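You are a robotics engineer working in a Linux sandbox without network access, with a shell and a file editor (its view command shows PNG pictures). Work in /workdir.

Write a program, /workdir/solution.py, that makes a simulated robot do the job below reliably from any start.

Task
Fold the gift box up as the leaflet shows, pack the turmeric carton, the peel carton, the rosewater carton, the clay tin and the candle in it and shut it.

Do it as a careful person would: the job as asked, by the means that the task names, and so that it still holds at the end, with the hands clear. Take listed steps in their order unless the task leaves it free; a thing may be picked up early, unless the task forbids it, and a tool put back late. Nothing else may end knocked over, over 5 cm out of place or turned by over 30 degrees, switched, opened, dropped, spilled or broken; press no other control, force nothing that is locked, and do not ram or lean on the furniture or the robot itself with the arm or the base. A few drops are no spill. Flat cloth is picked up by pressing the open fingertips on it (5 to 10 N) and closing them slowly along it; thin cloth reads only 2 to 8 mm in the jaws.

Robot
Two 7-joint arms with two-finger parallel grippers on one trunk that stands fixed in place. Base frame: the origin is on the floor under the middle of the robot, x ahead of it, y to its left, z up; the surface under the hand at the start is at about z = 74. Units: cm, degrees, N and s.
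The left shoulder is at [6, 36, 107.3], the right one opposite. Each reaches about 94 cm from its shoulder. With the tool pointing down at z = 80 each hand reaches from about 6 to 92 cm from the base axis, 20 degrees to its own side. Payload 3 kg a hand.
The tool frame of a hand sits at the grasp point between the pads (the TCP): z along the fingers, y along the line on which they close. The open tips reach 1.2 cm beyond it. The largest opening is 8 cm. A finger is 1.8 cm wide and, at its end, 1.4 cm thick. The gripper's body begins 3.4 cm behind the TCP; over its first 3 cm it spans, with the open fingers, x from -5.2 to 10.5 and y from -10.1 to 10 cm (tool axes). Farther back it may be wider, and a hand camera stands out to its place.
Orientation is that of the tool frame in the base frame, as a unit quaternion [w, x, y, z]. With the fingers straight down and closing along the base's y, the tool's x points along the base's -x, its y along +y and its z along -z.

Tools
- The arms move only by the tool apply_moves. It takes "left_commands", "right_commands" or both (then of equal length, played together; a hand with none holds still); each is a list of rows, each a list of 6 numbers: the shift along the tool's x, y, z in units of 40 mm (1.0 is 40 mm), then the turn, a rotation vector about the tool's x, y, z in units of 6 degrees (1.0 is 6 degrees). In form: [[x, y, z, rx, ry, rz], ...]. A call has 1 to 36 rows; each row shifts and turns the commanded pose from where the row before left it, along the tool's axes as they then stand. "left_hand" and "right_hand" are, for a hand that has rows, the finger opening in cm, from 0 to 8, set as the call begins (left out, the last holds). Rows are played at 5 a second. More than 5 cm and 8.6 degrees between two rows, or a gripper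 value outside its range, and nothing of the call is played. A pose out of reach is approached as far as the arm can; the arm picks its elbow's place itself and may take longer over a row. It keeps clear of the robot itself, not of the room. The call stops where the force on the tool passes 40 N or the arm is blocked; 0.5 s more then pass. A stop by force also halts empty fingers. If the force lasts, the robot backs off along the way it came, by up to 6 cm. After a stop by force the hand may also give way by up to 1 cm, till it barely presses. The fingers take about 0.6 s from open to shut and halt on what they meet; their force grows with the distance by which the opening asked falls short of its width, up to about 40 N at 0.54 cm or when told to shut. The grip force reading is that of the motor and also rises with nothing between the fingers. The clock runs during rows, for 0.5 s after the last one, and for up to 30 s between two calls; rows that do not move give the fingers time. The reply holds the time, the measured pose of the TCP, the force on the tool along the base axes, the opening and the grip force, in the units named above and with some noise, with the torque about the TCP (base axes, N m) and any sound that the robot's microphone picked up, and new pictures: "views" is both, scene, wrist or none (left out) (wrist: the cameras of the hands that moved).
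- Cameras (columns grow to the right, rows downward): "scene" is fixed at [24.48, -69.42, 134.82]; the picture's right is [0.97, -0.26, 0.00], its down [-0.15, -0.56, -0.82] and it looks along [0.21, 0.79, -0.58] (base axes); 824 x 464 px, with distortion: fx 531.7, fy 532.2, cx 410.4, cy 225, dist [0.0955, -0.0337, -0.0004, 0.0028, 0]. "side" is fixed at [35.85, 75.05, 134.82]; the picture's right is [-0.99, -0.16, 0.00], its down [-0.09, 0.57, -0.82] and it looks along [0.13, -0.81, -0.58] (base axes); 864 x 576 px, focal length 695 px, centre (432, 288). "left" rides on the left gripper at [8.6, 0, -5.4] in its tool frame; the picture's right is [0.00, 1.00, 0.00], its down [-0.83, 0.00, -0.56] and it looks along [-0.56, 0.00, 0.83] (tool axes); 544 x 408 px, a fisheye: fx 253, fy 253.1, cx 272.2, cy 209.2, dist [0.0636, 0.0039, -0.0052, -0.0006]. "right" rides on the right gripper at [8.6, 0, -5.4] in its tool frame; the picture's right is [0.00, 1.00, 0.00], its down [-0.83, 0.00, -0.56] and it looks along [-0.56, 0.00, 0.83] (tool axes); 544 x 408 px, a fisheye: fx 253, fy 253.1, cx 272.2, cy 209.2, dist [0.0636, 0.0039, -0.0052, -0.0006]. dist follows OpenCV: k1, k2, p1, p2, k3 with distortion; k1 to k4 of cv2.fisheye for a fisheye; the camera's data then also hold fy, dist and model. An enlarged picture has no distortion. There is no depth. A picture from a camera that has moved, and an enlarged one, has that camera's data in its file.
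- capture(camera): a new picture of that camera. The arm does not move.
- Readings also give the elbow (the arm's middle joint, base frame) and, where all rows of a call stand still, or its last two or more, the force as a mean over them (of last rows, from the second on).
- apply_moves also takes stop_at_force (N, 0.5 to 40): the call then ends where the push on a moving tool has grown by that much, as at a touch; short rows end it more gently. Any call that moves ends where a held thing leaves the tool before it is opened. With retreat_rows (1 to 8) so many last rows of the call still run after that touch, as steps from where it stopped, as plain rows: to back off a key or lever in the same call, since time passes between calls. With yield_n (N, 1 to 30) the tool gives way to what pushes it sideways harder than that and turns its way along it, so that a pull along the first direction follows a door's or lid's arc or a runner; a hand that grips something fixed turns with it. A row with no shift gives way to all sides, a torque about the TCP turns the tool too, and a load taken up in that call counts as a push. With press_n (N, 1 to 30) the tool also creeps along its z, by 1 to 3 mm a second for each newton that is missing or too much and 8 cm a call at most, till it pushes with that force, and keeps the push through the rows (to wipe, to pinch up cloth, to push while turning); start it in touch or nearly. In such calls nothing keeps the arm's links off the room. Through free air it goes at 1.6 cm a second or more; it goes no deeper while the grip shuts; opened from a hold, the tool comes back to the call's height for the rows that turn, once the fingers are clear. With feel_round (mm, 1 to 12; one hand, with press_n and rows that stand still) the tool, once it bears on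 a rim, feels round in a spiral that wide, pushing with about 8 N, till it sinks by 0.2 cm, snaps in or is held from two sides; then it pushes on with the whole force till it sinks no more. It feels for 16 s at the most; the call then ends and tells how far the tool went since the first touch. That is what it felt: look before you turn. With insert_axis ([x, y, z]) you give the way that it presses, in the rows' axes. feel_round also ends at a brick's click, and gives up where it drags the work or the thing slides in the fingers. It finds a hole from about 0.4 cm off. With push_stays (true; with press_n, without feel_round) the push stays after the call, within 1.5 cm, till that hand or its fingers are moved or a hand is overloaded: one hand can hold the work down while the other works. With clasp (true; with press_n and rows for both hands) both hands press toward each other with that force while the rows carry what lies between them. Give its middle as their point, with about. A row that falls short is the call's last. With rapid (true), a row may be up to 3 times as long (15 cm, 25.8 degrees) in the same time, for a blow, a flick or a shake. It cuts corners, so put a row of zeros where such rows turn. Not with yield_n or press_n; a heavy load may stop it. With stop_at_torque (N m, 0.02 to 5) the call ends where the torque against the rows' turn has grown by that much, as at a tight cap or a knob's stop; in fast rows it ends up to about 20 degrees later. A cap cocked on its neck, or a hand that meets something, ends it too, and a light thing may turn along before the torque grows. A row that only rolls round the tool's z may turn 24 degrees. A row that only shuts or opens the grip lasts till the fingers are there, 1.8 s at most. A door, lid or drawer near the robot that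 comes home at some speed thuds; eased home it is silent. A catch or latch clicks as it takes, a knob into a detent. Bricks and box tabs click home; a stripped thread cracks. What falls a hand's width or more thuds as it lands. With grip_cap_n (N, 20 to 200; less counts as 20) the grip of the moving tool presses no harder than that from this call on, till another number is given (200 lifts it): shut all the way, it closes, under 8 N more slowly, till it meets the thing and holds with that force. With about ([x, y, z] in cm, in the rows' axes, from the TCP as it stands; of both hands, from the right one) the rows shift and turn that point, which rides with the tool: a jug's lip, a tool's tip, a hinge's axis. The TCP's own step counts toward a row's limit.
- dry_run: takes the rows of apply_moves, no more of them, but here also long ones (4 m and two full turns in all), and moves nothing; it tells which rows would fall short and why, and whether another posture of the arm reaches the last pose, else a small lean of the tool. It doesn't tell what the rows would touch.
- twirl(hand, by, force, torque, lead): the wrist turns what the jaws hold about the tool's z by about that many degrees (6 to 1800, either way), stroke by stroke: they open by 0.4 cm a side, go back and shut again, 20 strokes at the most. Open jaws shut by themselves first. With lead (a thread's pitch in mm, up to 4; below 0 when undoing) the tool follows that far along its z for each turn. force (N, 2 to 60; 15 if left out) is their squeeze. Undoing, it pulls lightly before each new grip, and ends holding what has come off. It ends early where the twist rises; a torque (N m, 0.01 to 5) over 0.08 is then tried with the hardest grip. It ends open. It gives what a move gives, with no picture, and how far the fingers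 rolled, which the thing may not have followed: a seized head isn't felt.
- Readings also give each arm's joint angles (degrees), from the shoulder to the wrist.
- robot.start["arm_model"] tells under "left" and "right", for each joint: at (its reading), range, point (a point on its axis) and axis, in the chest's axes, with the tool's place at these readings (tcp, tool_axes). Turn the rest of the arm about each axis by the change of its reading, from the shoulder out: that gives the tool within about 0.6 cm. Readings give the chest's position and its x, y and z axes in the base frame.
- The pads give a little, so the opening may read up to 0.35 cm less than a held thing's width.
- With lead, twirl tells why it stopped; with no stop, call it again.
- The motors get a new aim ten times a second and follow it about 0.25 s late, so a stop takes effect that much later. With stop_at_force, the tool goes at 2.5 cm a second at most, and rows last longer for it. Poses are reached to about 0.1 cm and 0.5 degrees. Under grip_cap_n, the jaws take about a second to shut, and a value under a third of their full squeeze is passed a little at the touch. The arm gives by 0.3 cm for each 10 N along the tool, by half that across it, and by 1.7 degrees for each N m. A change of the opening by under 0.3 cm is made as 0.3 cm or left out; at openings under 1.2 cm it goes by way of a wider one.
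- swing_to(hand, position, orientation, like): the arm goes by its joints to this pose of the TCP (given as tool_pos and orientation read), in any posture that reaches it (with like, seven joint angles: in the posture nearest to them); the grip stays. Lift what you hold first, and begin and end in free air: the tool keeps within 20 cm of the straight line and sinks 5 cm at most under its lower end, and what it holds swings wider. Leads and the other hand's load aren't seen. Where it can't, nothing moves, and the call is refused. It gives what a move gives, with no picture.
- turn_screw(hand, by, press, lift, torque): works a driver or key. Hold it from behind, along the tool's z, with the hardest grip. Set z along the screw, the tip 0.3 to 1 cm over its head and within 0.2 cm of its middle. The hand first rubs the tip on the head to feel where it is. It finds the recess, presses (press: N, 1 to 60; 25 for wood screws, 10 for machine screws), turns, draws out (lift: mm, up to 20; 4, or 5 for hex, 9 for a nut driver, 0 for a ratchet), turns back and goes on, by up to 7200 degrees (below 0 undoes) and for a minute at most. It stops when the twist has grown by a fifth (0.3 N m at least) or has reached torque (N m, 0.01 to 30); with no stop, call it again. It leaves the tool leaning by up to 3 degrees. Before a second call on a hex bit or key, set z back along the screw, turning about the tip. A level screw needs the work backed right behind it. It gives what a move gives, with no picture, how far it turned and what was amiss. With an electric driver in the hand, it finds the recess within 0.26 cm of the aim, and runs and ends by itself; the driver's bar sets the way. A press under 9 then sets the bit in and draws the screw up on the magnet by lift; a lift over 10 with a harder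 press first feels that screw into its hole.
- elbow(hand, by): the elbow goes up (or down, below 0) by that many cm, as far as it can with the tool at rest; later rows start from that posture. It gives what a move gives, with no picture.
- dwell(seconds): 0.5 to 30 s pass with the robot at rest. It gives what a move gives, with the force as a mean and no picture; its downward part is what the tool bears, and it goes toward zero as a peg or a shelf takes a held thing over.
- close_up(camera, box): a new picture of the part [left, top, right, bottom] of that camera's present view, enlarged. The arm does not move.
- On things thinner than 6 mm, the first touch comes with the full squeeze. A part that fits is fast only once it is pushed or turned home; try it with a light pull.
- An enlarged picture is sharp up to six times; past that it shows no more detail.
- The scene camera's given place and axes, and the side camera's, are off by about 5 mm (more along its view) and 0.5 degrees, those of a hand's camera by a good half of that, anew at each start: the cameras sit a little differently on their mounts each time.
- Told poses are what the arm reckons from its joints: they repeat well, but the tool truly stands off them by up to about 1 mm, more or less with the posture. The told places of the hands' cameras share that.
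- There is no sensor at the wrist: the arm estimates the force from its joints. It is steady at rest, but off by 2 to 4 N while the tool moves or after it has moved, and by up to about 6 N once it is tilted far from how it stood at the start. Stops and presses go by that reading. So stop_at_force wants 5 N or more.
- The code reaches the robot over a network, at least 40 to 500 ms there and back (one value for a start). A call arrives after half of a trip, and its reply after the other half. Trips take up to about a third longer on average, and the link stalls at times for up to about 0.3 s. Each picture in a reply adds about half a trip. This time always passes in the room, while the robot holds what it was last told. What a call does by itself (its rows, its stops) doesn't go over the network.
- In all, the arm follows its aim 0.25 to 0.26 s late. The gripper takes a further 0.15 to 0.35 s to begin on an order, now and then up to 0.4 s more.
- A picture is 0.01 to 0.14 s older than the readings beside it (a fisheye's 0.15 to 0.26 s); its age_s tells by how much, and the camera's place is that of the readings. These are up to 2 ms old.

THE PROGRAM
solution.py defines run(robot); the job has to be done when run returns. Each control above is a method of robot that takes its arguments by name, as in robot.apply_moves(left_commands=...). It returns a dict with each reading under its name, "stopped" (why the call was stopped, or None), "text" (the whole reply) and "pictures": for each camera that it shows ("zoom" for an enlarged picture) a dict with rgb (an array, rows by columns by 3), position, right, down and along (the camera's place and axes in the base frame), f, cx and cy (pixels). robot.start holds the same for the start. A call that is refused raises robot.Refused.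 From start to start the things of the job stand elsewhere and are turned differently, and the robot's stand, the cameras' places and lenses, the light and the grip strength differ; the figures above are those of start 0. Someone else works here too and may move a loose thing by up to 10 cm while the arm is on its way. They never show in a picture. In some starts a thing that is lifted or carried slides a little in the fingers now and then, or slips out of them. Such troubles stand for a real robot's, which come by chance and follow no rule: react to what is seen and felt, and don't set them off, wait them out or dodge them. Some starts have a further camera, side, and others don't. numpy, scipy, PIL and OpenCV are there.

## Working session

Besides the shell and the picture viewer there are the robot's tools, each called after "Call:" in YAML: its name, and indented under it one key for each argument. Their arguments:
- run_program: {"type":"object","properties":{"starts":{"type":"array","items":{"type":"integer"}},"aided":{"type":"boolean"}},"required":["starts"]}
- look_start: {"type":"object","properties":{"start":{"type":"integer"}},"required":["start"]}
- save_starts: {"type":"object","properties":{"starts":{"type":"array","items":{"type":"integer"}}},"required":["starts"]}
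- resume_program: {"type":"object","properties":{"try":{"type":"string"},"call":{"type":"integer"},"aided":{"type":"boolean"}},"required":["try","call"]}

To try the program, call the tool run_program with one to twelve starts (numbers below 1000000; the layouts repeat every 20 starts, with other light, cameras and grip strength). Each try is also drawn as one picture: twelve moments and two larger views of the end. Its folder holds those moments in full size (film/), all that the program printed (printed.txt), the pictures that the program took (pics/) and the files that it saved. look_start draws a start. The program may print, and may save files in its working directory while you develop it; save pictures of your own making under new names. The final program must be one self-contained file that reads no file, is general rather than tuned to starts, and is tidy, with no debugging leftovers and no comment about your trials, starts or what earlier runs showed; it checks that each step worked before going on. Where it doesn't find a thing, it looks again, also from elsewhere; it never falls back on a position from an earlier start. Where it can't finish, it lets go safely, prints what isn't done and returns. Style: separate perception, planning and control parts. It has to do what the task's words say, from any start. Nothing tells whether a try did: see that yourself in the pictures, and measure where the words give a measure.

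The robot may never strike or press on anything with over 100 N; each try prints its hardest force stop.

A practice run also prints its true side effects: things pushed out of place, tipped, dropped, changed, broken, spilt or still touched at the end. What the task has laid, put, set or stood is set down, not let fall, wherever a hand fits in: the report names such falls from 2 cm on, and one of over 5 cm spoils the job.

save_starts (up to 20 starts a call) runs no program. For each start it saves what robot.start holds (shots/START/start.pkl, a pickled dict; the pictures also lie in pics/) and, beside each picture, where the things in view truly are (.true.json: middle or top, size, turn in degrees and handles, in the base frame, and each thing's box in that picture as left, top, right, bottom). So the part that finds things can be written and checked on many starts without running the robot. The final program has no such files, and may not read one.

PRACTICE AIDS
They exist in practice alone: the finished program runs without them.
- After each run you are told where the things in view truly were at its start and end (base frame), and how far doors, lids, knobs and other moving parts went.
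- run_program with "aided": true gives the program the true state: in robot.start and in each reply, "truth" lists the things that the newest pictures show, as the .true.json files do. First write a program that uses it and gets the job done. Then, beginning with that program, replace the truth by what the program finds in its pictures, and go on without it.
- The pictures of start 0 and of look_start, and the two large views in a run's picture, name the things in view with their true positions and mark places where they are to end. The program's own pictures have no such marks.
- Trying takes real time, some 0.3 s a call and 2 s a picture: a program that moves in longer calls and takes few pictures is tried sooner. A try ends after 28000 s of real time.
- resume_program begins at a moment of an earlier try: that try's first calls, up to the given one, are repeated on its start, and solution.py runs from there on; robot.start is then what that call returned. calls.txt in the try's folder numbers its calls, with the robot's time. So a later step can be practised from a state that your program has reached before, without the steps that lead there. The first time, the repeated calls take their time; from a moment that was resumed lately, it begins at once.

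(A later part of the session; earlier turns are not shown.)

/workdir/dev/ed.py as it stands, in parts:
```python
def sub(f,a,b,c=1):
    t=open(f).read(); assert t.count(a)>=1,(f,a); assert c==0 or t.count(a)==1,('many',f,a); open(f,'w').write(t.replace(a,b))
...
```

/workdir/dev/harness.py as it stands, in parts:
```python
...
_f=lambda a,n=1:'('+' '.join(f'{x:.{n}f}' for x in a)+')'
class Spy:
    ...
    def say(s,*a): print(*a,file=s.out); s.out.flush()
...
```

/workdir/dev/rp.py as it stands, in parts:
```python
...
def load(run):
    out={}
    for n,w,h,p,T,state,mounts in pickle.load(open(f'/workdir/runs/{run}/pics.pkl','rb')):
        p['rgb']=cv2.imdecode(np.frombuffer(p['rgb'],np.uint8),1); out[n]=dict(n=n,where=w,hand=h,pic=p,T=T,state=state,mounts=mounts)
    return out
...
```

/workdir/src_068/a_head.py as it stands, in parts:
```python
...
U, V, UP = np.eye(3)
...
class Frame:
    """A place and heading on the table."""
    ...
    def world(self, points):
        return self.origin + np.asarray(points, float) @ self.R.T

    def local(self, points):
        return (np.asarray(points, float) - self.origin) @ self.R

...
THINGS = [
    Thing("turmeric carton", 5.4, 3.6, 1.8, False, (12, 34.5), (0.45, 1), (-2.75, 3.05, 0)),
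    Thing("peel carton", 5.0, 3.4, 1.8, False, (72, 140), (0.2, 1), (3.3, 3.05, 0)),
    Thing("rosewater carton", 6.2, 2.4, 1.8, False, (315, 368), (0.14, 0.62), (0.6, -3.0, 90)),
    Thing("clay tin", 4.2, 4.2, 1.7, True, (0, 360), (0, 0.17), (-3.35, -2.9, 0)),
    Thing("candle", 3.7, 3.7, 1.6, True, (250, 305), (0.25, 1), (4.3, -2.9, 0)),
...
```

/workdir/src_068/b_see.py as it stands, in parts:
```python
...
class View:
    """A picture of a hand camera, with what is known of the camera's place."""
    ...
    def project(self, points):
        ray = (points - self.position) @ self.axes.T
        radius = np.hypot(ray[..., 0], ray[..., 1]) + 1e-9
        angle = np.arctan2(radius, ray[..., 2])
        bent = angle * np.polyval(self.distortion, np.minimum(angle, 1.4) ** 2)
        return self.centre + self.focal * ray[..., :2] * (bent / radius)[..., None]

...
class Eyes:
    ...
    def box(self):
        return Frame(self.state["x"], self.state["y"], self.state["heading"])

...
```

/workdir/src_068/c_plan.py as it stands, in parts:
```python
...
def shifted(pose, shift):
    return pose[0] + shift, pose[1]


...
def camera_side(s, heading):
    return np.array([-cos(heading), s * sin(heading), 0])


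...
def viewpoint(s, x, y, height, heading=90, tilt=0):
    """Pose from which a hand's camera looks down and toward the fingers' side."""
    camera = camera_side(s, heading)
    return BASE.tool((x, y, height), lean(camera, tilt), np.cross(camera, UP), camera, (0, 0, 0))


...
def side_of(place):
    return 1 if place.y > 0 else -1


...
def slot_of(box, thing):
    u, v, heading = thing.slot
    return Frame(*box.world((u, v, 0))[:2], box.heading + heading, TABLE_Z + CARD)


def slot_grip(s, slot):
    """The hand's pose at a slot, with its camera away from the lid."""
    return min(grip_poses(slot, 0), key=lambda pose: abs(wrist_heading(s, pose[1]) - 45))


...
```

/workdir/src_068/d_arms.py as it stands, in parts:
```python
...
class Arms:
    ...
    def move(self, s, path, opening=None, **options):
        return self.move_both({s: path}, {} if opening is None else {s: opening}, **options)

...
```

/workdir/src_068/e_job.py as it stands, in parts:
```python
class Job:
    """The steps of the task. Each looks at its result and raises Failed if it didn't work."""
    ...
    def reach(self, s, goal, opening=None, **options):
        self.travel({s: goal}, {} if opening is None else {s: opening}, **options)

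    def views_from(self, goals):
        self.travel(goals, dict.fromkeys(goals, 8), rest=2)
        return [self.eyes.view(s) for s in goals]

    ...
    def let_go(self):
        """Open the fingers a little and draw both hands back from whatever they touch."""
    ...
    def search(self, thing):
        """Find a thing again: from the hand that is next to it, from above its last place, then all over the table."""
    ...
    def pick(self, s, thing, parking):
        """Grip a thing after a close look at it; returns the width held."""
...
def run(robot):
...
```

```bash
cd /workdir && cat dev/harness.py dv.sh build.sh lg; ls dev runs | head -150
```

```text
# ---------------------------------------------------------------- development harness
import pickle as _pk, sys as _sys, base64 as _b64, time as _time, traceback as _tb, zlib as _zl
RESUME=None; STOP_AFTER=99
_SKIP=('play','move','move_both','reach','persist','run','<lambda>','travel','call','_where','fold','look','slide','views_from','grip','wait','wrapped')
def _where():
    f=_sys._getframe(); out=[]
    while f:
        n=f.f_code.co_name
        if f.f_globals is globals() and n not in _SKIP: out.append(n+(':%d'%f.f_lineno if not out else ''))
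        f=f.f_back
    return '<'.join(out[:2])
_AB=lambda n:''.join(w[0] for w in n.replace('gift box ','').replace('lid wing','wing').replace('lid flap','flap').split()) if n not in('gift box lid','lid') else 'lid'
_f=lambda a,n=1:'('+' '.join(f'{x:.{n}f}' for x in a)+')'
class Spy:
    def __init__(s,robot):
        s.r=robot; s.Refused=robot.Refused; s.start=robot.start; s.n=0; s.T={}; s.seen={}; s.calls=[]; s.pics=[]; s.out=open('log.txt','w'); s.job=None; s.note(robot.start)
    def say(s,*a): print(*a,file=s.out); s.out.flush()
    def note(s,r):
        for t in r.get('truth') or []: s.T[t['name']]=t
    def box(s):
        b=s.T.get('gift box')
        return Frame(*b['centre'][:2],b['yaw']+90) if b else (s.job.eyes.box if s.job.eyes.state else BASE)
    def changes(s):
        out=''
        for n,t in s.T.items():
            if 'now' in t: v=(t['now'],); tol=.9
            elif 'centre' in t and 'yaw' in t: v=(*t['centre'],t['yaw']/5,t['tilt']/5); tol=.15
            else: continue
            o=s.seen.get(n)
            if o is None or max(abs(a-b) for a,b in zip(v,o))>tol:
                s.seen[n]=v
                if o is not None or len(v)==1 and abs(v[0])>1:
                    out+=f' {_AB(n)}={v[0]:.0f}' if len(v)==1 else f" {n.split()[0 if n!='gift box' else 1]}{_f(v[:3])}y{wrap(t['yaw']+(90 if n=='gift box' else 0)):.0f}t{t['tilt']}"
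        return out
    def __getattr__(s,name):
        def call(**k):
            w=_where(); r=getattr(s.r,name)(**k); s.n+=1; s.note(r)
            s.calls.append((s.n,name,w,k,{a:b for a,b in r.items() if a!='pictures'}))
            if name=='capture':
                p=dict(r['pictures'][k['camera']]); p['rgb']=cv2.imencode('.png',p['rgb'])[1].tobytes()
                s.pics.append((s.n,w,k['camera'],p,dict(s.T),dict(s.job.eyes.state or {}),{h:m.copy() for h,m in s.job.eyes.fitter.mounts.items()}))
                c=s.changes()
                if c: s.say(f'[{s.n}] capture |{c}')
                return r
            B=s.box(); line=f"[{s.n} {r['time_s']:.0f}s] {w}"
            for side,h in HAND.items():
                if h+'_commands' in k or k.get('hand')==h or name=='dwell':
                    p=np.array(r[h+'_tool_pos']); q=r[h+'_orientation']; R=Rotation.from_quat([*q[1:],q[0]]).as_matrix()
                    line+=f" {h[0].upper()} t{_f(B.local(p+R[:,2]*1.2),2)} e{_f((p-s.job.arms.aim[side][0])@B.R,2)} F{_f(np.array(r[h+'_wrist_force'])@B.R,0)} o{r[h+'_opening']}"
            snd=[l for l in r['text'].split('\n') if l.strip() and not l.startswith(('time_s','left_','right_','chest','left joints','right joints','pictures','truth'))]
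            s.say(line,'|'+s.changes(),*snd)
            return r
        return call
def _spy_on(cls,name,after):
    old=getattr(cls,name)
    def wrapped(self,*a,**k):
        t=_time.process_time()
        try: r=old(self,*a,**k)
        except Failed as e: SPY.say('   FAILED in',name,e); raise
        after(self,r,_time.process_time()-t,*a,**k); return r
    setattr(cls,name,wrapped)
def _state(eyes,r,t,views,*a,**k):
    if not eyes.state: return SPY.say('   SEE nothing')
    B=SPY.box(); T={_AB(n):x['now'] for n,x in SPY.T.items() if 'now' in x}
    SPY.say(f"   SEE {t:.1f}s box{_f((eyes.box.x,eyes.box.y,eyes.box.heading))} err{_f(B.local(eyes.box.origin)[:2],2)}{wrap(eyes.box.heading-B.heading):.1f} misfit {eyes.blank.misfit(views,eyes.state):.4f}",
        *[f'{_AB(n)}={eyes.state[n]:.0f}/{T.get(_AB(n),np.nan):.0f}' for n in Blank.CREASES if abs(eyes.state[n])>2 or abs(T.get(_AB(n),0))>2])
def _thing(eyes,r,t,views,thing):
    x=SPY.T.get(thing.name); p=eyes.things.get(thing)
    SPY.say('   THING',thing.name,r,*([_f((p.x,p.y,p.heading))] if r else []),*([f"err{_f(p.origin[:2]-x['centre'][:2],2)}{wrap(p.heading-x['yaw'],180):.0f}"] if r and x else []))
_spy_on(Eyes,'follow_box',_state); _spy_on(Eyes,'find_blank',_state); _spy_on(Eyes,'find_thing',_thing)
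_ft=Eyes.follow_things
def _ft2(e,v):
    old=dict(e.things); t=_time.process_time(); _ft(e,v)
    for k in old:
        if old[k] is not e.things[k]: SPY.say('   NOTICED',k.name,_f(old[k].origin[:2]),_f(e.things[k].origin[:2]),SPY.T.get(k.name,{}).get('centre'),round(_time.process_time()-t,1))
Eyes.follow_things=_ft2
_spy_on(Eyes,'box_stayed',lambda e,r,t,v:SPY.say(f'   STAYED {r} {t:.1f}s misfit {e.blank.misfit([v],e.state):.4f}'))
_letgo=Job.let_go
def _lg(self):
    SPY.say('   LETGO',repr(_sys.exc_info()[1])); print(f'  [{SPY.n}] let go:',_sys.exc_info()[1]); _letgo(self)
Job.let_go=_lg
_steps=Job.steps; CKPT={}
def _pack(job):
    e=job.eyes
    return dict(n=SPY.n,state=e.state and dict(e.state),things={t.name:(p.x,p.y,p.heading,p.origin[2]) for t,p in e.things.items()},mounts={h:m.tolist() for h,m in e.fitter.mounts.items()},bare=e.bare.tolist(),stand=e.stand.tolist(),
                packed=[t.name for t in job.packed],aim={s:(p.tolist(),R.tolist()) for s,(p,R) in job.arms.aim.items()},T=SPY.T.copy())
def _unpack(job,c):
    e=job.eyes; by={t.name:t for t in THINGS}; SPY.n=c['n']; SPY.T={**c['T'],**SPY.T}
    e.state=c['state']; e.things={by[n]:Frame(*p) for n,p in c['things'].items()}; e.fitter.mounts={h:np.array(m) for h,m in c['mounts'].items()}
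    e.bare=np.array(c['bare']); e.stand=np.array(c['stand']).reshape(-1,3); job.packed={by[n] for n in c['packed']}; job.arms.aim={s:(np.array(p),np.array(R)) for s,(p,R) in c['aim'].items()}
def _dev_steps(job):
    SPY.job=job; steps=_steps(job); first=0
    if RESUME: first,c=_pk.loads(_zl.decompress(_b64.b64decode(RESUME))); _unpack(job,c)
    def wrap_step(k,what,f):
        def wrapped():
            CKPT[k]=_pack(job); SPY.say(f'== {k} {what} (after call {SPY.n})'); f()
        return what,wrapped
    return [wrap_step(k,*st) for k,st in enumerate(steps) if first<=k<=STOP_AFTER]
Job.steps=_dev_steps
_run=run
def run(robot):
    global SPY
    SPY=Spy(robot)
    try: _run(SPY)
    except Exception: print(_tb.format_exc()[-900:])
    finally:
        CKPT[max(CKPT)+1]=_pack(SPY.job)
        print('calls',SPY.n,'time',SPY.calls[-1][4].get('time_s'))
        _pk.dump(CKPT,open('ckpt.pkl','wb')); _pk.dump(SPY.calls,open('calls.pkl','wb')); _pk.dump(SPY.pics,open('pics.pkl','wb'))
#!/bin/bash
# ./dv.sh [TRY FIRST_STEP] [LAST_STEP] [extra.py] -> solution.py with harness
cd /workdir
python3 - "$@" <<'PY'
import sys,pickle,zlib,base64
a=sys.argv[1:]; out=''
ex=[x for x in a if x.endswith('.py')]; a=[x for x in a if x not in ex]
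if len(a)>=2:
    c=pickle.load(open(f'runs/{a[0]}/ckpt.pkl','rb'))[int(a[1])]
    out+=f"RESUME={base64.b64encode(zlib.compress(pickle.dumps((int(a[1]),c)))).decode()!r}\n"; print('resume',a[0],'call',c['n']); a=a[2:]
if a: out+=f'STOP_AFTER={a[0]}\n'
for x in ex: out+=open(x).read()
open('/tmp/opt.py','w').write(out)
PY
./build.sh dev/harness.py /tmp/opt.py
#!/bin/bash
# ./build.sh [extra files...]  -> solution.py
cd /workdir; cat src/a_head.py src/b_see.py src/c_plan.py src/d_arms.py src/e_job.py "$@" > solution.py; python3 -m py_compile solution.py
#!/usr/bin/env python3
import sys,re
run,a,b=sys.argv[1],int(sys.argv[2]),int(sys.argv[3]); n=0
for l in open(f'/workdir/runs/{run}/log.txt'):
    m=re.match(r'\[(\d+)',l)
    if m: n=int(m.group(1))
    if a<=n<=b:
        l=re.sub(r'<\w+| stops so far: \d+, the hardest at \d+ N','',l); l=re.sub(r'\(the readings are.*?\)|; the commanded pose.*|the force on the tool ','',l); l=l.replace('-0.00','0').replace('0.00','0').replace('(0.','(.').replace(' 0.',' .').replace('-0.','-.')
        print(l.rstrip()[:230])
dev:
allmock.sh
c1.py
c2.py
c3.py
c4.py
c5.py
c6.py
c7.py
c8.py
clearD.pkl
cmp.py
e1.py
e10.py
e11.py
e12.py
e13.py
e14.py
e15.py
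e16.py
e17.py
e18.py
e2.py
e20.py
e21.py
e22.py
e23.py
e24.py
e25.py
e26.py
e27.py
e28.py
e29.py
e3.py
e30.py
e31.py
e32.py
e33.py
e34.py
e35.py
e36.py
e37.py
e38.py
e39.py
e4.py
e40.py
e5.py
e6.py
e7.py
e8.py
e9.py
ed.py
edges.py
exp_edge.py
exp_lock.py
handview.py
harness.py
jt.py
kin.py
kin_in.py
lib.py
mis.py
mock.py
mock2.py
ortho.py
probe_body.py
rp.py
slides.py
slots.py
stance.py
steps.py
t1.py
t2.py
t3.py
t4.py
t5.py
tight.py

runs:
002_start16
003_start16
004_start16
005_start3
006_start3
007_start3
008_start3
009_start3
010_start3
011_start3
012_start3
013_start3
014_start3
015_start3
016_start3
017_start3
018_start3
019_start3
020_start3
021_start3
022_start3
023_start3
024_start3
025_start3
026_start3
027_start3
028_start3
029_start3
030_start3
031_start3
032_start3
033_start3
034_start3
035_start3
036_start3
037_start3
038_start3
039_start3
040_start3
041_start3
042_start3
043_start3
044_start3
045_start3
046_start3
047_start3
048_start3
049_start3
050_start3
051_start3
052_start0
052_start17
052_start2
052_start7
053_start3
054_start3
055_start3
056_start17
056_start2
056_start3
057_start0
057_start1
057_start10
057_start11
057_start12
057_start13
057_start4
057_start5
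057_start6
057_start7
057_start8
```

```bash
cd /workdir && ls runs | tail -40; ./lg 068_start31 290 345; cat dev/slides.py
```

```text
057_start13
057_start4
057_start5
057_start6
057_start7
057_start8
057_start9
058_start0
058_start3
059_start0
059_start15
059_start17
059_start18
059_start2
060_start17
061_start12
061_start15
061_start18
062_start0
062_start1
062_start4
062_start5
062_start6
062_start7
063_start6
064_start10
064_start11
064_start13
064_start14
064_start8
064_start9
065_start11
066_start11
067_start11
068_start16
068_start19
068_start22
068_start23
068_start31
068_start37
[291 817s] take_front_wall:1471 R t(-7.09 -1.05 2.71) e(-.03 -.03 .01) F(0 1 0) o4.01 |
[292 820s] take_front_wall:1472 R t(-7.07 -1.07 2.73) e(-.02 -.04 .03) F(0 0 0) o0.96 | iw=96
[293 823s] move_tray:1491 R t(-7.07 -1.00 2.73) e(.03 0 .03) F(1 -1 -1) o0.96 | box(45.0 2.0 74.2)y-18t0
[294 826s] release:1454 R t(-7.08 -2.79 7.97) e(-.01 -.09 .01) F(1 -0 -1) o3.46 | wt=84 iw=96
[295 830s] look_at_box:1086 L t(4.18 14.97 21.78) e(.06 -.01 -.05) F(-2 1 0) o7.97 R t(13.88 -15.00 21.80) e(.02 -.01 -.03) F(0 0 -0) o7.99 |
   SEE .1s box(45.1 2.0 -18.0) err(.07 .01)-.0 misfit 001 fw=90/89 wt=71/84 iw=98/96 bw=36/38 f=60/58 ls=93/89 lfe=89/90 lbe=86/86 lw=102/95 rs=92/89 rfe=89/90 rbe=88/86 rw=99/94
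== 9 pack the turmeric carton (after call 297)
[298 834s] clear_hand:1184 R t(7.89 -27.71 21.82) e(-.06 -.02 0) F(1 1 0) o7.99 |
[299 838s] swivel:1036 L t(4.13 15.02 21.82) e(0 .04 -.01) F(-0 -0 2) o7.97 |
[300 841s] pick:1211 L t(-6.51 38.56 4.59) e(.01 .01 -.06) F(-0 1 1) o7.97 |
   THING turmeric carton True (50.8 40.5 95.0) err(.09 .04)0
[302 843s] pick:1217 L t(-6.41 38.39 2.60) e(0 -.05 -.05) F(-0 2 0) o5.21 |
[303 845s] pick:1218 L t(-6.37 38.43 .66) e(.04 -.01 .01) F(-1 -0 1) o4.92 |
[304 848s] pick:1219 L t(-6.38 38.43 .67) e(.03 -.01 .02) F(-0 -0 1) o3.48 |
[305 850s] holding:1231 L t(-6.42 38.42 3.26) e(-.01 -.02 .01) F(-0 0 -1) o3.48 | turmeric(50.8 40.6 77.5)y95t0
[306 853s] put_in:1278 L t(-.92 18.99 3.47) e(0 -.02 -.03) F(-1 1 1) o3.48 | turmeric(49.9 20.3 77.2)y162t1
   STAYED True .0s misfit 003
[308 857s] set_down:1246 L t(-2.16 7.36 8.18) e(.52 4.31 1.03) F(-1 0 -0) o2.14 | turmeric(46.1 12.7 75.8)y177t90 stopped in row 10 (left hand): the held thing left the tool
[309 859s] holding:1234 L t(-2.15 7.39 8.18) e(0 .02 0) F(-1 1 0) o0.0 |
   LETGO Failed('a move was cut short (stopped in row 10 (left hand): the held thing left the tool
[310 862s] let_go:1105 L t(-2.19 7.41 13.22) e(-.02 .03 .04) F(-0 -0 -0) o1.49 |
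   THING turmeric carton False
[312 867s] search:1200 L t(-3.12 10.26 20.83) e(-.03 .04 .03) F(-0 0 0) o7.99 |
   THING turmeric carton True (46.3 12.2 -.0) err(.16 -.54)3
[314 872s] pick:1211 L t(-2.00 10.09 4.73) e(-.06 .05 .08) F(-1 1 1) o7.99 |
   THING turmeric carton False
   LETGO Failed('the turmeric carton has been moved')
[316 876s] let_go:1105 L t(-2.00 10.13 9.81) e(-.02 .03 .08) F(-1 -1 -2) o7.99 |
   THING turmeric carton False
[318 881s] search:1200 L t(-2.92 12.93 20.82) e(-.05 .03 .02) F(-1 0 -1) o7.99 |
   THING turmeric carton True (46.2 12.0 -2.0) err(.08 -.66)1
[320 886s] pick:1211 L t(-2.03 9.94 4.68) e(-.05 .02 .03) F(-2 -1 2) o7.99 |
   THING turmeric carton False
   LETGO Failed('the turmeric carton has been moved')
[322 889s] let_go:1105 L t(-2.06 9.99 9.68) e(-.04 .05 0) F(-0 1 -0) o7.99 |
   THING turmeric carton False
[324 894s] search:1200 L t(-2.94 12.84 20.90) e(-.04 .07 .10) F(-0 -0 -2) o7.99 |
   THING turmeric carton True (46.2 12.1 -1.9) err(.10 -.64)1
[326 899s] pick:1211 L t(-2.00 9.91 4.75) e(-.03 -.03 .10) F(-0 1 2) o7.99 |
   THING turmeric carton False
   LETGO Failed('the turmeric carton has been moved')
[328 902s] let_go:1105 L t(-2.10 9.92 9.84) e(-.11 .02 .09) F(-1 1 0) o7.99 |
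   THING turmeric carton False
[330 907s] search:1200 L t(-2.90 12.82 20.89) e(-.01 .03 .09) F(-1 -1 -2) o7.99 |
   THING turmeric carton True (46.2 12.0 -4.0) err(.11 -.66)-1
[332 911s] pick:1211 L t(-2.04 9.96 4.73) e(-.09 .04 .08) F(-2 -1 1) o7.99 |
   THING turmeric carton False
   LETGO Failed('the turmeric carton has been moved')
[334 915s] let_go:1105 L t(-2.09 10.03 9.83) e(-.06 .06 .10) F(-1 1 -0) o7.99 |
   THING turmeric carton False
[336 920s] search:1200 L t(-2.87 12.79 20.91) e(0 .01 .11) F(-1 0 -0) o7.99 |
   THING turmeric carton True (46.2 12.1 178.6) err(.08 -.62)2
[338 925s] pick:1211 L t(-2.07 9.99 4.83) e(-.08 .03 .18) F(-1 -0 -0) o7.99 |
[339 926s] pick:1211 L t(-1.99 9.93 4.68) e(0 -.04 .03) F(-1 1 1) o7.99 |
   THING turmeric carton False
   LETGO Failed('the turmeric carton has been moved')
[341 930s] let_go:1105 L t(-2.02 9.89 9.66) e(-.02 -.01 -.02) F(-0 1 0) o7.99 |
   THING turmeric carton False
[343 935s] search:1200 L t(-2.90 12.75 20.84) e(.02 -.07 .04) F(-0 -1 -0) o7.99 |
   THING turmeric carton True (46.2 12.1 -.8) err(.08 -.64)2
[345 940s] pick:1211 L t(-1.97 9.92 4.73) e(.02 -.02 .08) F(-0 2 2) o7.99 |
   THING turmeric carton False
   LETGO Failed('the turmeric carton has been moved')
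import re,sys,glob
H={'turmeric':.9,'peel':.9,'rosewater':.9,'clay':.85,'candle':.8}
for f in sorted(glob.glob('/workdir/runs/0[5-9]*_start*/log.txt')+glob.glob('/workdir/runs/1*_start*/log.txt')):
    out=[]; n=0
    for l in open(f):
        m=re.match(r'\[(\d+) \d+s\] (holding|set_down|put_in|pick):(\d+)\S* ([LR]) t\((\S+) (\S+) (\S+)\).*?o([\d.]+) \|.*?(turmeric|peel|rosewater|clay|candle)\((\S+) (\S+) (\S+)\)y\S+t(\d+)',l)
        if m and m[2]!='pick':
            d=float(m[12])-74-H[m[9]]-(float(m[7])-.65); n+=m[2]=='holding'
            if (abs(d)>.2 and float(m[7])>1.5) or 'left the tool' in l or int(m[13])>3: out.append(f"{m[1]}:{m[2]}:{m[9]} z{float(m[7]):.1f} d{d:.1f} t{m[13]}"+(' SLIP'+re.search(r'row (\d+)',l)[1] if 'left the tool' in l else ''))
    if n: print(f.split('/')[3],n,*out,sep=' | ')
```

```bash
cd /workdir && ls runs/068_start31; cat runs/068_start31/printed.txt | tail -5; python3 - <<'E'
import pickle
P=pickle.load(open('runs/068_start31/pics.pkl','rb'))
n,w,c,p,T,st,m=P[-1]
for k in ('turmeric carton','clay tin','candle','peel carton'): print(T[k])
print([ (x[0],x[2]) for x in P[-30:]])
E
cat dev/lib.py | head -60; cat dev/ed.py; grep -n "peel" runs/068_start19/log.txt | cut -c1-220 | tail -8
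```

```text
calls.pkl
calls.txt
ckpt.pkl
film
film.png
log.txt
pics
pics.pkl
printed.txt
solution.py
  [352] let go: the turmeric carton has been moved
  [359] let go: the turmeric carton has been moved
  [363] let go: packing the turmeric carton: the turmeric carton has been moved
Stopped: packing the turmeric carton: the turmeric carton has been moved. Not done: pack the turmeric carton; pack the peel carton; pack the rosewater carton; pack the clay tin; pack the candle; check the packed box; shut the lid; take the hands away
calls 363 time None
{'name': 'turmeric carton', 'centre': [46.1, 12.7, 75.8], 'size': [5.4, 3.6, 1.8], 'yaw': 177.0, 'tilt': 90, 'foot_top_z': [74.0, 77.6]}
{'name': 'clay tin', 'centre': [38.0, -21.8, 74.8], 'size': [4.2, 4.2, 1.7], 'yaw': 10.0, 'tilt': 0, 'foot_top_z': [74.0, 75.7]}
{'name': 'candle', 'centre': [52.1, -22.9, 74.8], 'size': [3.7, 3.7, 1.6], 'yaw': -148.0, 'tilt': 0, 'foot_top_z': [74.0, 75.6]}
{'name': 'peel carton', 'centre': [49.1, 24.5, 74.9], 'size': [5.0, 3.4, 1.8], 'yaw': 35.0, 'tilt': 0, 'foot_top_z': [74.0, 75.8]}
[(296, 'left'), (297, 'right'), (301, 'left'), (307, 'right'), (311, 'left'), (313, 'left'), (315, 'left'), (317, 'left'), (319, 'left'), (321, 'left'), (323, 'left'), (325, 'left'), (327, 'left'), (329, 'left'), (331, 'left'), (333, 'left'), (335, 'left'), (337, 'left'), (340, 'left'), (342, 'left'), (344, 'left'), (346, 'left'), (348, 'left'), (350, 'left'), (352, 'left'), (354, 'left'), (357, 'left'), (359, 'left'), (361, 'left'), (363, 'left')]
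import numpy as np, math
from scipy.spatial.transform import Rotation as Rot
np.set_printoptions(precision=2,suppress=True,linewidth=200)
def unit(v):
    v=np.asarray(v,float); return v/np.linalg.norm(v)
def rot(axis,deg): return Rot.from_rotvec(unit(axis)*math.radians(deg)).as_matrix()
def q2R(q): return Rot.from_quat([q[1],q[2],q[3],q[0]]).as_matrix()
def R2q(R):
    x,y,z,w=Rot.from_matrix(R).as_quat(); return [w,x,y,z]
def frame(z,x):
    z=unit(z); x=np.asarray(x,float); x=unit(x-z*(x@z)); return np.column_stack([x,np.cross(z,x),z])
DOWN=np.array([0,0,-1.])
def lowest(p,R,op):
    pts=[[x,k*(op/2+y),1.2] for x in(-.9,.9) for k in(-1,1) for y in(0,1.35)]+[[x,y,z] for x in(-1.85,1.85) for y,z in((-9,-3.4),(9,-3.4),(-10.1,-4.5),(10.1,-4.5),(-10.1,-11),(10.1,-11))]+[[x,y,z] for y in(-1.6,1.6) for x,z in((-5.2,-4.6),(-5.2,-8.2),(9.7,-5),(11,-7))]
    return (p+np.array(pts)@R.T)[:,2].min()
def hboxes(h,op):
    m=1 if h=='left' else -1
    return np.array([[-1.9,1.9,-10.1,10.1,-8,-3.4],[-2.6,2.6,-10.1,10.1,-11.5,-8],[-5.2,-1.9,-1.6,1.6,-8.2,-4.6],[7.6,11,-1.3,1.3,-8.4,-5],[2,8,-.5,.5,-9.8,-6.8],
      [-1,1,op/2,op/2+1.4,-.6,1.2],[-1,1,-op/2-1.4,-op/2,-.6,1.2],[-1.1,1.1,op/2,op/2+2.6,-3.4,-.6],[-1.1,1.1,-op/2-2.6,-op/2,-3.4,-.6],
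      [-4.2,4.2,min(0,9.2*m),max(0,9.2*m),-15,-11],[-4,4,-4,4,-19,-10]])
_HP={}; WHO=[]
def hpoints(h,op):
    k=(h,round(op))
    if k not in _HP:
        out=[]
        for b in hboxes(*k):
            ax=[np.linspace(b[2*i],b[2*i+1],max(2,int((b[2*i+1]-b[2*i])/1.2)+1)) for i in range(3)]
            G=np.stack(np.meshgrid(*ax),-1).reshape(-1,3); e=(np.isclose(G,b[::2])|np.isclose(G,b[1::2])).sum(1); out.append(G[e>=2])
        _HP[k]=np.vstack(out)
    return _HP[k]
def hgap(pl,ol,pr,orr):
    if np.linalg.norm(pl[0]-pr[0])>38: return 9
    best=9
    for (h,a,oa),(k,b,ob) in((('left',pl,ol),('right',pr,orr)),(('right',pr,orr),('left',pl,ol))):
        P=(a[0]+hpoints(h,oa)@a[1].T-b[0])@b[1]; Bx=hboxes(k,ob)
        d=np.maximum(np.maximum(Bx[None,:,::2]-P[:,None],P[:,None]-Bx[None,:,1::2]),0)
        d=np.sqrt((d*d).sum(-1))
        if d.min()<best: i,j=np.unravel_index(d.argmin(),d.shape); best=d.min(); WHO[:]=[h,hpoints(h,oa)[i].round(1),'box',j]
    return best
STRICT=True
class Rig:
    def __init__(s,robot):
        s.r=robot; s.last=robot.start; s.truth={}
        s.cmd={h:s.pose(h) for h in('left','right')}
        s.note(robot.start); s.n=0
    def note(s,r):
        if 'left_tool_pos' in r: s.last=r
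        for t in r.get('truth',[]) or []: s.truth[t['name'].replace('gift box ','')]=t
        s.fresh=[t['name'].replace('gift box ','') for t in r.get('truth',[]) or []]
        return r
    def pose(s,h): return np.array(s.last[h+'_tool_pos'],float),q2R(s.last[h+'_orientation'])
    def force(s,h): return np.array(s.last[h+'_wrist_force'],float)
    def sync(s,*hs):
        for h in hs or('left','right'): s.cmd[h]=s.pose(h)
    def go(s,left=None,right=None,step=3.0,turn=7.0,lo=None,ro=None,hold=0,**kw):
        """left/right: lists of (p,R) waypoints, equal length"""
        paths={h:w for h,w in(('left',left),('right',right)) if w is not None}
        if lo is not None and 'left' not in paths: paths['left']=[s.cmd['left']]*max([len(w) for w in paths.values()]+[1])
        if ro is not None and 'right' not in paths: paths['right']=[s.cmd['right']]*max([len(w) for w in paths.values()]+[1])
        n=max(len(w) for w in paths.values())
def sub(f,a,b,c=1):
    t=open(f).read(); assert t.count(a)>=1,(f,a); assert c==0 or t.count(a)==1,('many',f,a); open(f,'w').write(t.replace(a,b))
def between(f,a,b,new):
    t=open(f).read(); i=t.index(a); j=t.index(b,i) if b else len(t); open(f,'w').write(t[:i]+new+t[j:])
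H,S,P,A,J=[f'/workdir/src/{n}.py' for n in('a_head','b_see','c_plan','d_arms','e_job')]
309:[312 876s] holding:1231<put_in L t(-8.34 16.45 3.29) e(-0.02 0.04 0.04) F(2 -1 2) o3.29 | peel(42.2 20.1 77.5)y-24t0
311:[314 881s] set_down:1246<put_in L t(3.24 3.21 7.15) e(-0.01 0.04 0.00) F(1 -0 1) o3.29 | peel(49.1 3.9 81.4)y-18t0
312:[315 885s] set_down:1247<put_in L t(3.28 3.16 0.97) e(0.03 -0.01 0.17) F(1 -0 1) o3.29 | peel(49.1 3.9 75.2)y-18t0 stopped in row 17 (left hand): the force on the tool changed by as much as was asked; the commanded p
313:[316 889s] set_down:1252<put_in L t(3.28 3.20 7.40) e(-0.00 0.04 -0.07) F(0 -1 0) o3.91 | peel(49.2 3.9 75.2)y-17t0
315:   THING peel carton True (49.2 4.0 -16.7) err(0.04 0.15)0
369:[368 1026s] shut_lid:1568<shut R t(-5.02 2.91 9.24) e(0.03 -0.00 -0.01) F(2 1 1) o8.0 | turmeric(43.4 5.6 75.2)y-18t0 peel(49.2 3.9 75.2)y-18t0 lid=63
371:[370 1033s] shut_lid:1573<shut R t(-2.33 2.91 6.15) e(-0.04 -0.01 0.08) F(1 0 1) o8.0 | turmeric(43.4 5.6 75.2)y-17t0 peel(49.2 3.8 75.2)y-17t0 lw=94 f=92 lid=81
374:[373 1040s] shut_lid:1576<shut R t(-3.97 2.91 14.85) e(0.01 -0.00 -0.00) F(1 0 0) o8.0 | turmeric(43.4 5.6 75.2)y-18t0 peel(49.2 3.8 75.2)y-18t0
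```

```bash
cd /workdir && cat > dev/exp_drop.py <<'E'
import random
def _drop_pack(job,thing):
    arms,eyes=job.arms,job.eyes; rng=random.Random(SEED*10+THINGS.index(thing))
    place=eyes.things[thing]; s=side_of(place)
    job.pick(s,thing,False); arms.load=thing
    arms.move(s,[shifted(arms.aim[s],2.6*UP)],step=1)
    u,v=rng.uniform(-4,4),8.15+rng.choice([-1,1])*rng.uniform(.3,1.3)
    job.reach(s,(eyes.box.world((u,s*v,9.4)),slot_grip(s,slot_of(eyes.box,thing))[1]),lowest=4.4)
    arms.load=None
    arms.move(s,[arms.aim[s]]*8,8,feeling=True)
    job.views_from({s:viewpoint(s,*eyes.box.world((u,s*v,0))[:2],22)})
    x,y,_=SPY.T[thing.name]['centre']; eyes.things[thing]=Frame(x,y,0)
    for h,off in((0,0),(75,0),(75,7),(150,0)):
        c=camera_side(s,h)
        job.views_from({s:viewpoint(s,x-off*c[0],y-off*c[1],12,h)})
    SPY.say('   DROPPED',SPY.T[thing.name],_f(eyes.box.local(SPY.T[thing.name]['centre'])))
Job.pack=_drop_pack
SEED=1
E
./dv.sh 068_start37 9 13 dev/exp_drop.py
```

```text
resume 068_start37 call 284
```

Call:
resume_program:
  try: "068_start37"
  call: 284
  aided: true

```text
start 37: the program ran to its end; ended at 794 s after 43 calls; force stops 0; side effects: kit peel was dropped, not set down; kit soap was dropped, not set down; turmeric carton was let fall 8 cm into its place; peel carton was let fall 5 cm into its place; picture: runs/069_start37/film.png
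truly, at the start (base frame, cm): gift box middle [43.4, 4.7, 74.1], turned -124.0 degrees; turmeric carton middle [26.0, 17.1, 74.9], turned -137.0 degrees; gift box inside top [43.5, 4.6, 74.3], turned -124.0 degrees; peel carton middle [32.1, 30.0, 74.9], turned 98.0 degrees; rosewater carton middle [58.2, 23.2, 74.9], turned 151.0 degrees; clay tin middle [44.2, -16.4, 74.8], turned 165.0 degrees; candle middle [59.4, -25.9, 74.8], turned 177.0 degrees; gift box right lid wing middle [54.0, -14.1, 74.1], turned to 0.0 degrees (shut 90.0, open 0.0); gift box lid flap middle [66.4, -11.1, 74.1], turned to 0.0 degrees (shut 90.0, open 0.0); gift box lid middle [59.1, -6.1, 74.1], turned to 0.0 degrees (shut 90.0, open 0.0); gift box right back ear middle [45.5, -9.5, 74.1], turned to 0.0 degrees (shut 90.0, open 0.0); gift box back wall middle [51.5, -0.9, 74.1], turned to -0.0 degrees (shut 90.0, open 0.0); gift box left lid wing middle [64.8, 1.5, 74.1], turned to 0.0 degrees (shut 90.0, open 0.0); dish lid middle [52.5, 53.5, 75.4], turned -90.0 degrees; loofah pad middle [42.5, 50.5, 74.5], turned -90.0 degrees; box leaflet middle [86.9, 0.0, 87.3], turned -90.0 degrees
truly, at the end (base frame, cm): gift box middle [45.1, 2.2, 74.1], turned -108.0 degrees; turmeric carton middle [49.7, 13.9, 74.9], turned -17.0 degrees; gift box inside top [45.3, 2.2, 74.3], turned -108.0 degrees; peel carton middle [48.4, 11.4, 77.3], turned 162.0 degrees; rosewater carton middle [51.2, 29.7, 74.9], turned 154.0 degrees; clay tin middle [44.1, -22.0, 74.8], turned 165.0 degrees; candle middle [59.4, -25.9, 74.8], turned 177.0 degrees; gift box left side middle [47.6, 10.0, 76.6], turned to 89.4 degrees (shut 90.0, open 0.0); gift box left lid wing middle [62.4, 4.6, 83.0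], turned to 93.3 degrees (shut 90.0, open 0.0); gift box left back ear middle [53.7, 5.2, 76.6], turned to 85.1 degrees (shut 90.0, open 0.0); gift box left front ear middle [40.0, 9.4, 76.6], turned to 89.6 degrees (shut 90.0, open 0.0); gift box back wall middle [54.0, -0.6, 75.6], turned to 37.9 degrees (shut 90.0, open 0.0); gift box right lid wing middle [57.8, -9.8, 83.0], turned to 94.0 degrees (shut 90.0, open 0.0); gift box lid middle [60.9, -2.9, 81.3], turned to 0.0 degrees (shut 90.0, open 0.0); gift box wall top middle [38.3, 4.4, 79.0], turned to 87.0 degrees (shut 90.0, open 0.0); gift box inner wall middle [38.7, 4.3, 76.6], turned to 92.1 degrees (shut 90.0, open 0.0)
truly, parts that move: gift box right lid wing turns from 90 (shut) to 0 (open) degrees: 0 at the start, 0 to 159.7 on the way, 94 at the end; gift box lid flap turns from 90 (shut) to 0 (open) degrees: 0 at the start, 0 to 104.2 on the way, 56.5 at the end; gift box lid turns from 90 (shut) to 0 (open) degrees: 0 at the start, -0.1 to 11 on the way, 0 at the end; gift box right back ear turns from 90 (shut) to 0 (open) degrees: 0 at the start, -41.9 to 147.8 on the way, 85.6 at the end; gift box back wall turns from 90 (shut) to 0 (open) degrees: -0 at the start, -0.5 to 38.4 on the way, 37.9 at the end; gift box left lid wing turns from 90 (shut) to 0 (open) degrees: 0 at the start, 0 to 158.2 on the way, 93.3 at the end; gift box left front ear turns from 90 (shut) to 0 (open) degrees: -0 at the start, -44.7 to 148.1 on the way, 89.6 at the end; gift box left side turns from 90 (shut) to 0 (open) degrees: -0 at the start, -0 to 150.7 on the way, 89.4 at the end
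  [326] let go: the rosewater carton has been moved
Stopped: the rosewater carton has been moved. Not done: pack the rosewater carton; pack the clay tin; pack the candle
calls 327 time 794.4
```

```bash
cd /workdir && python3 - <<'E'
exec(open('dev/ed.py').read())
sub('dev/exp_drop.py',"    job.pick(s,thing,False); arms.load=thing\n","""    for _ in range(3):
        try: job.pick(s,thing,False); break
        except Failed: job.let_go(); job.search(thing)
    arms.load=thing
""")
sub('dev/exp_drop.py',"SEED=1","SEED=2")
E
grep DROPPED runs/069_start37/log.txt; ./dv.sh 068_start37 9 13 dev/exp_drop.py
```

```text
   DROPPED {'name': 'turmeric carton', 'centre': [49.7, 13.8, 74.9], 'size': [5.4, 3.6, 1.8], 'yaw': -18.0, 'tilt': 180, 'foot_top_z': [74.0, 75.8]} (0.8 12.5 0.9)
   DROPPED {'name': 'peel carton', 'centre': [48.4, 11.4, 77.3], 'size': [5.0, 3.4, 1.8], 'yaw': 162.0, 'tilt': 71, 'foot_top_z': [75.4, 79.2]} (0.3 9.9 3.3)
resume 068_start37 call 284
```

Call:
resume_program:
  try: "068_start37"
  call: 284
  aided: true

```text
start 37: the program ran to its end; ended at 912 s after 104 calls; force stops 0; side effects: kit peel was dropped, not set down; kit soap was dropped, not set down; kit clay was dropped, not set down; kit candle was dropped, not set down; turmeric carton was let fall 7 cm into its place; peel carton was let fall 7 cm into its place; picture: runs/070_start37/film.png
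truly, at the start (base frame, cm): gift box middle [43.4, 4.7, 74.1], turned -124.0 degrees; turmeric carton middle [26.0, 17.1, 74.9], turned -137.0 degrees; gift box inside top [43.5, 4.6, 74.3], turned -124.0 degrees; peel carton middle [32.1, 30.0, 74.9], turned 98.0 degrees; rosewater carton middle [58.2, 23.2, 74.9], turned 151.0 degrees; clay tin middle [44.2, -16.4, 74.8], turned 165.0 degrees; candle middle [59.4, -25.9, 74.8], turned 177.0 degrees; gift box right lid wing middle [54.0, -14.1, 74.1], turned to 0.0 degrees (shut 90.0, open 0.0); gift box lid flap middle [66.4, -11.1, 74.1], turned to 0.0 degrees (shut 90.0, open 0.0); gift box lid middle [59.1, -6.1, 74.1], turned to 0.0 degrees (shut 90.0, open 0.0); gift box right back ear middle [45.5, -9.5, 74.1], turned to 0.0 degrees (shut 90.0, open 0.0); gift box back wall middle [51.5, -0.9, 74.1], turned to -0.0 degrees (shut 90.0, open 0.0); gift box left lid wing middle [64.8, 1.5, 74.1], turned to 0.0 degrees (shut 90.0, open 0.0); dish lid middle [52.5, 53.5, 75.4], turned -90.0 degrees; loofah pad middle [42.5, 50.5, 74.5], turned -90.0 degrees; box leaflet middle [86.9, 0.0, 87.3], turned -90.0 degrees
truly, at the end (base frame, cm): gift box middle [45.1, 2.2, 74.1], turned -108.0 degrees; turmeric carton middle [49.4, 4.9, 75.2], turned -19.0 degrees; gift box inside top [45.3, 2.1, 74.3], turned -108.0 degrees; peel carton middle [47.4, 15.3, 74.9], turned 152.0 degrees; rosewater carton middle [51.0, 7.7, 78.9], turned 71.0 degrees; clay tin middle [41.2, -16.9, 74.8], turned 29.0 degrees; candle middle [45.5, -2.8, 75.1], turned -148.0 degrees; gift box right side middle [42.6, -5.6, 76.6], turned to 89.2 degrees (shut 90.0, open 0.0); gift box right back ear middle [50.3, -5.3, 76.6],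 turned to 85.6 degrees (shut 90.0, open 0.0); gift box wall top middle [38.3, 4.4, 79.0], turned to 87.0 degrees (shut 90.0, open 0.0); gift box right front ear middle [36.7, -0.6, 76.6], turned to 89.6 degrees (shut 90.0, open 0.0); gift box back wall middle [54.0, -0.7, 75.6], turned to 37.7 degrees (shut 90.0, open 0.0); gift box inner wall middle [38.7, 4.3, 76.6], turned to 92.1 degrees (shut 90.0, open 0.0); gift box front wall middle [38.0, 4.5, 76.6], turned to 89.4 degrees (shut 90.0, open 0.0); gift box right lid wing middle [57.8, -9.9, 82.9], turned to 94.0 degrees (shut 90.0, open 0.0); gift box left back ear middle [53.7, 5.1, 76.6], turned to 85.1 degrees (shut 90.0, open 0.0)
truly, parts that move: gift box right lid wing turns from 90 (shut) to 0 (open) degrees: 0 at the start, 0 to 94 on the way, 94 at the end; gift box lid flap turns from 90 (shut) to 0 (open) degrees: 0 at the start, 0 to 56.5 on the way, 56.5 at the end; gift box lid turns from 90 (shut) to 0 (open) degrees: 0 at the start, 0 to 0 on the way, -0 at the end; gift box right back ear turns from 90 (shut) to 0 (open) degrees: 0 at the start, 0 to 85.6 on the way, 85.6 at the end; gift box back wall turns from 90 (shut) to 0 (open) degrees: -0 at the start, -0 to 37.9 on the way, 37.7 at the end; gift box left lid wing turns from 90 (shut) to 0 (open) degrees: 0 at the start, 0 to 93.3 on the way, 93.3 at the end; gift box left side turns from 90 (shut) to 0 (open) degrees: 89.4 at the start, 89.4 to 89.4 on the way, 89.4 at the end; gift box left back ear turns from 90 (shut) to 0 (open) degrees: 85.1 at the start, 85.1 to 85.1 on the way, 85.1 at the end
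  [327] let go: the rosewater carton has been moved
The box is folded, packed and shut.
calls 388 time None
```

```bash
cd /workdir && grep DROPPED runs/070_start37/log.txt | cut -c1-200; cat > dev/sheet.py <<'E'
import sys,pickle,cv2,numpy as np
sys.path.insert(0,'/workdir'); 
src=''.join(open(f'/workdir/src/{n}.py').read() for n in('a_head','b_see','c_plan')); exec(src)
def load(run):
    out=[]
    for n,w,c,p,T,st,m in pickle.load(open(f'/workdir/runs/{run}/pics.pkl','rb')):
        p=dict(p); p['rgb']=cv2.imdecode(np.frombuffer(p['rgb'],np.uint8),1); out.append((n,w,c,p,T,st,m))
    return out
def crop(p,v,point,r=70,size=210,draw=None):
    im=p['rgb'].copy()
    c=v.project(np.array(point,float)).astype(int); im=cv2.copyMakeBorder(im,200,200,200,200,0); x,y=np.clip(c+200,r,np.array(im.shape[1::-1])-r)
    im=cv2.resize(im[y-r:y+r,x-r:x+r],(size,size),interpolation=cv2.INTER_CUBIC)
    for pts,col in draw or []:
        cv2.polylines(im,[np.round(((pts+200-(x-r,y-r)+.5)*size/2/r-.5)*8).astype(np.int32)],True,col,1,cv2.LINE_AA,3)
    return im
def save(rows,name='/workdir/v/a.png'):
    w=max(len(r) for r in rows); rows=[r+[r[0]*0]*(w-len(r)) for r in rows]
    cv2.imwrite(name,np.vstack([np.hstack(r) for r in rows])[...,::-1])
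E
python3 - <<'E'
exec(open('/workdir/dev/sheet.py').read())
rows=[]
for run in('069_start37','070_start37'):
    P=[x for x in load(run) if '_drop_pack' in x[1].split('<')[0]]
    for k in range(0,len(P),5):
        th=THINGS[k//5]; T=P[k+4][4][th.name]
        if run[2]=='0' and k<10: continue
        rows.append([crop(x[3],View(x[2],x[3],x[6][x[2]]),T['centre']) for x in P[k:k+5]])
save(rows)
E
```

```text
   DROPPED {'name': 'turmeric carton', 'centre': [49.4, 4.9, 75.2], 'size': [5.4, 3.6, 1.8], 'yaw': -19.0, 'tilt': 180, 'foot_top_z': [74.3, 76.1]} (3.2 4.0 1.2)
   DROPPED {'name': 'peel carton', 'centre': [47.4, 15.3, 74.9], 'size': [5.0, 3.4, 1.8], 'yaw': 152.0, 'tilt': 180, 'foot_top_z': [74.0, 75.8]} (-1.9 13.3 0.9)
   DROPPED {'name': 'rosewater carton', 'centre': [51.0, 7.7, 78.9], 'size': [6.2, 2.4, 1.8], 'yaw': 71.0, 'tilt': 66, 'foot_top_z': [75.7, 82.1]} (3.9 7.1 4.9)
   DROPPED {'name': 'clay tin', 'centre': [41.2, -16.9, 74.8], 'size': [4.2, 4.2, 1.7], 'yaw': 29.0, 'tilt': 0, 'foot_top_z': [74.0, 75.7]} (2.1 -19.3 0.8)
   DROPPED {'name': 'candle', 'centre': [45.5, -2.8, 75.1], 'size': [3.7, 3.7, 1.6], 'yaw': -148.0, 'tilt': 180, 'foot_top_z': [74.3, 75.9]} (1.9 -4.6 1.1)Traceback (most recent call last):
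  File "<stdin>", line 9, in <module>
  File "<string>", line 17, in save
ValueError: max() iterable argument is empty
```

View /workdir/v/a.png

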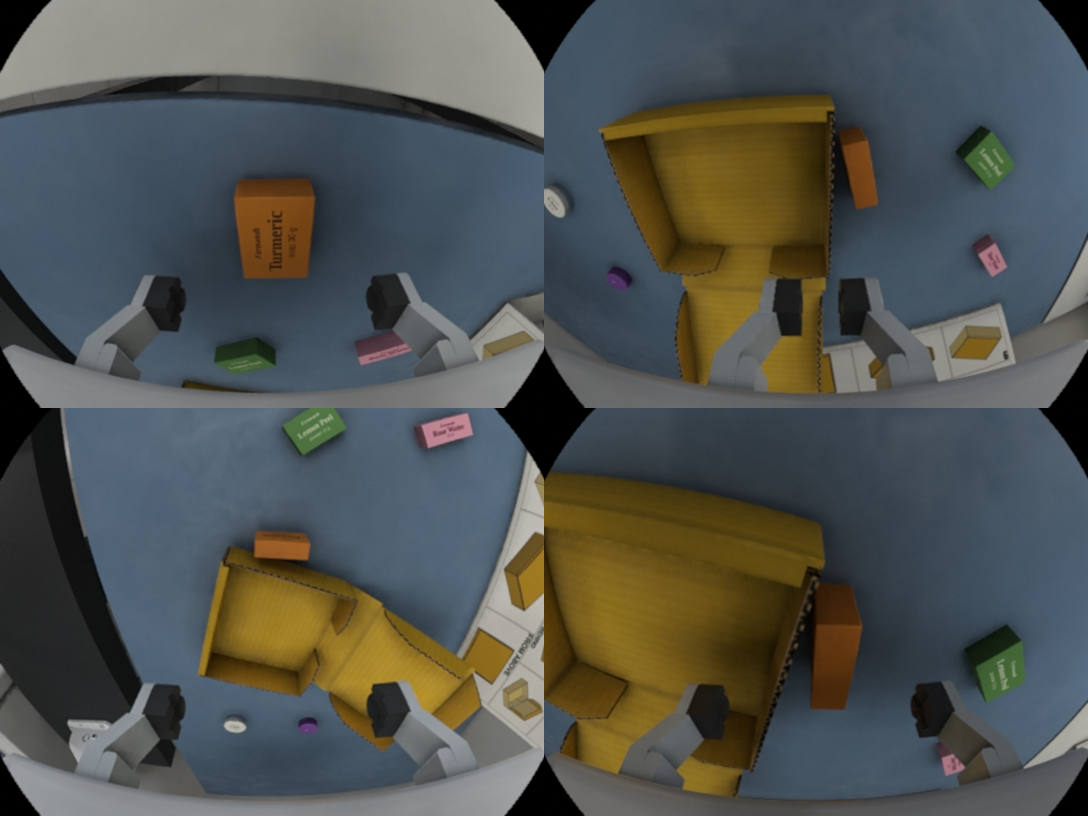

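```bash
cd /workdir && python3 - <<'E'
exec(open('/workdir/dev/sheet.py').read())
rows=[]
for run in('069_start37','070_start37'):
    L=load(run); print([(x[0],x[1]) for x in L][:9])
    P=[x for x in L if '_drop_pack' in x[1] and 'pick' not in x[1] and 'search' not in x[1]]
    for k in range(0,len(P),5):
        th=THINGS[k//5]; T=P[k+4][4][th.name]
        if run[2]=='0' and k<10: continue
        rows.append([crop(x[3],View(x[2],x[3],x[6][x[2]]),T['centre']) for x in P[k:k+5]])
save(rows)
E
```

```text
[(288, 'view:450<pick'), (296, 'view:450<_drop_pack'), (298, 'view:450<_drop_pack'), (300, 'view:450<_drop_pack'), (302, 'view:450<_drop_pack'), (304, 'view:450<_drop_pack'), (306, 'view:450<pick'), (314, 'view:450<_drop_pack'), (316, 'view:450<_drop_pack')]
[(288, 'view:450<pick'), (296, 'view:450<_drop_pack'), (298, 'view:450<_drop_pack'), (300, 'view:450<_drop_pack'), (302, 'view:450<_drop_pack'), (304, 'view:450<_drop_pack'), (306, 'view:450<pick'), (314, 'view:450<_drop_pack'), (316, 'view:450<_drop_pack')]
```

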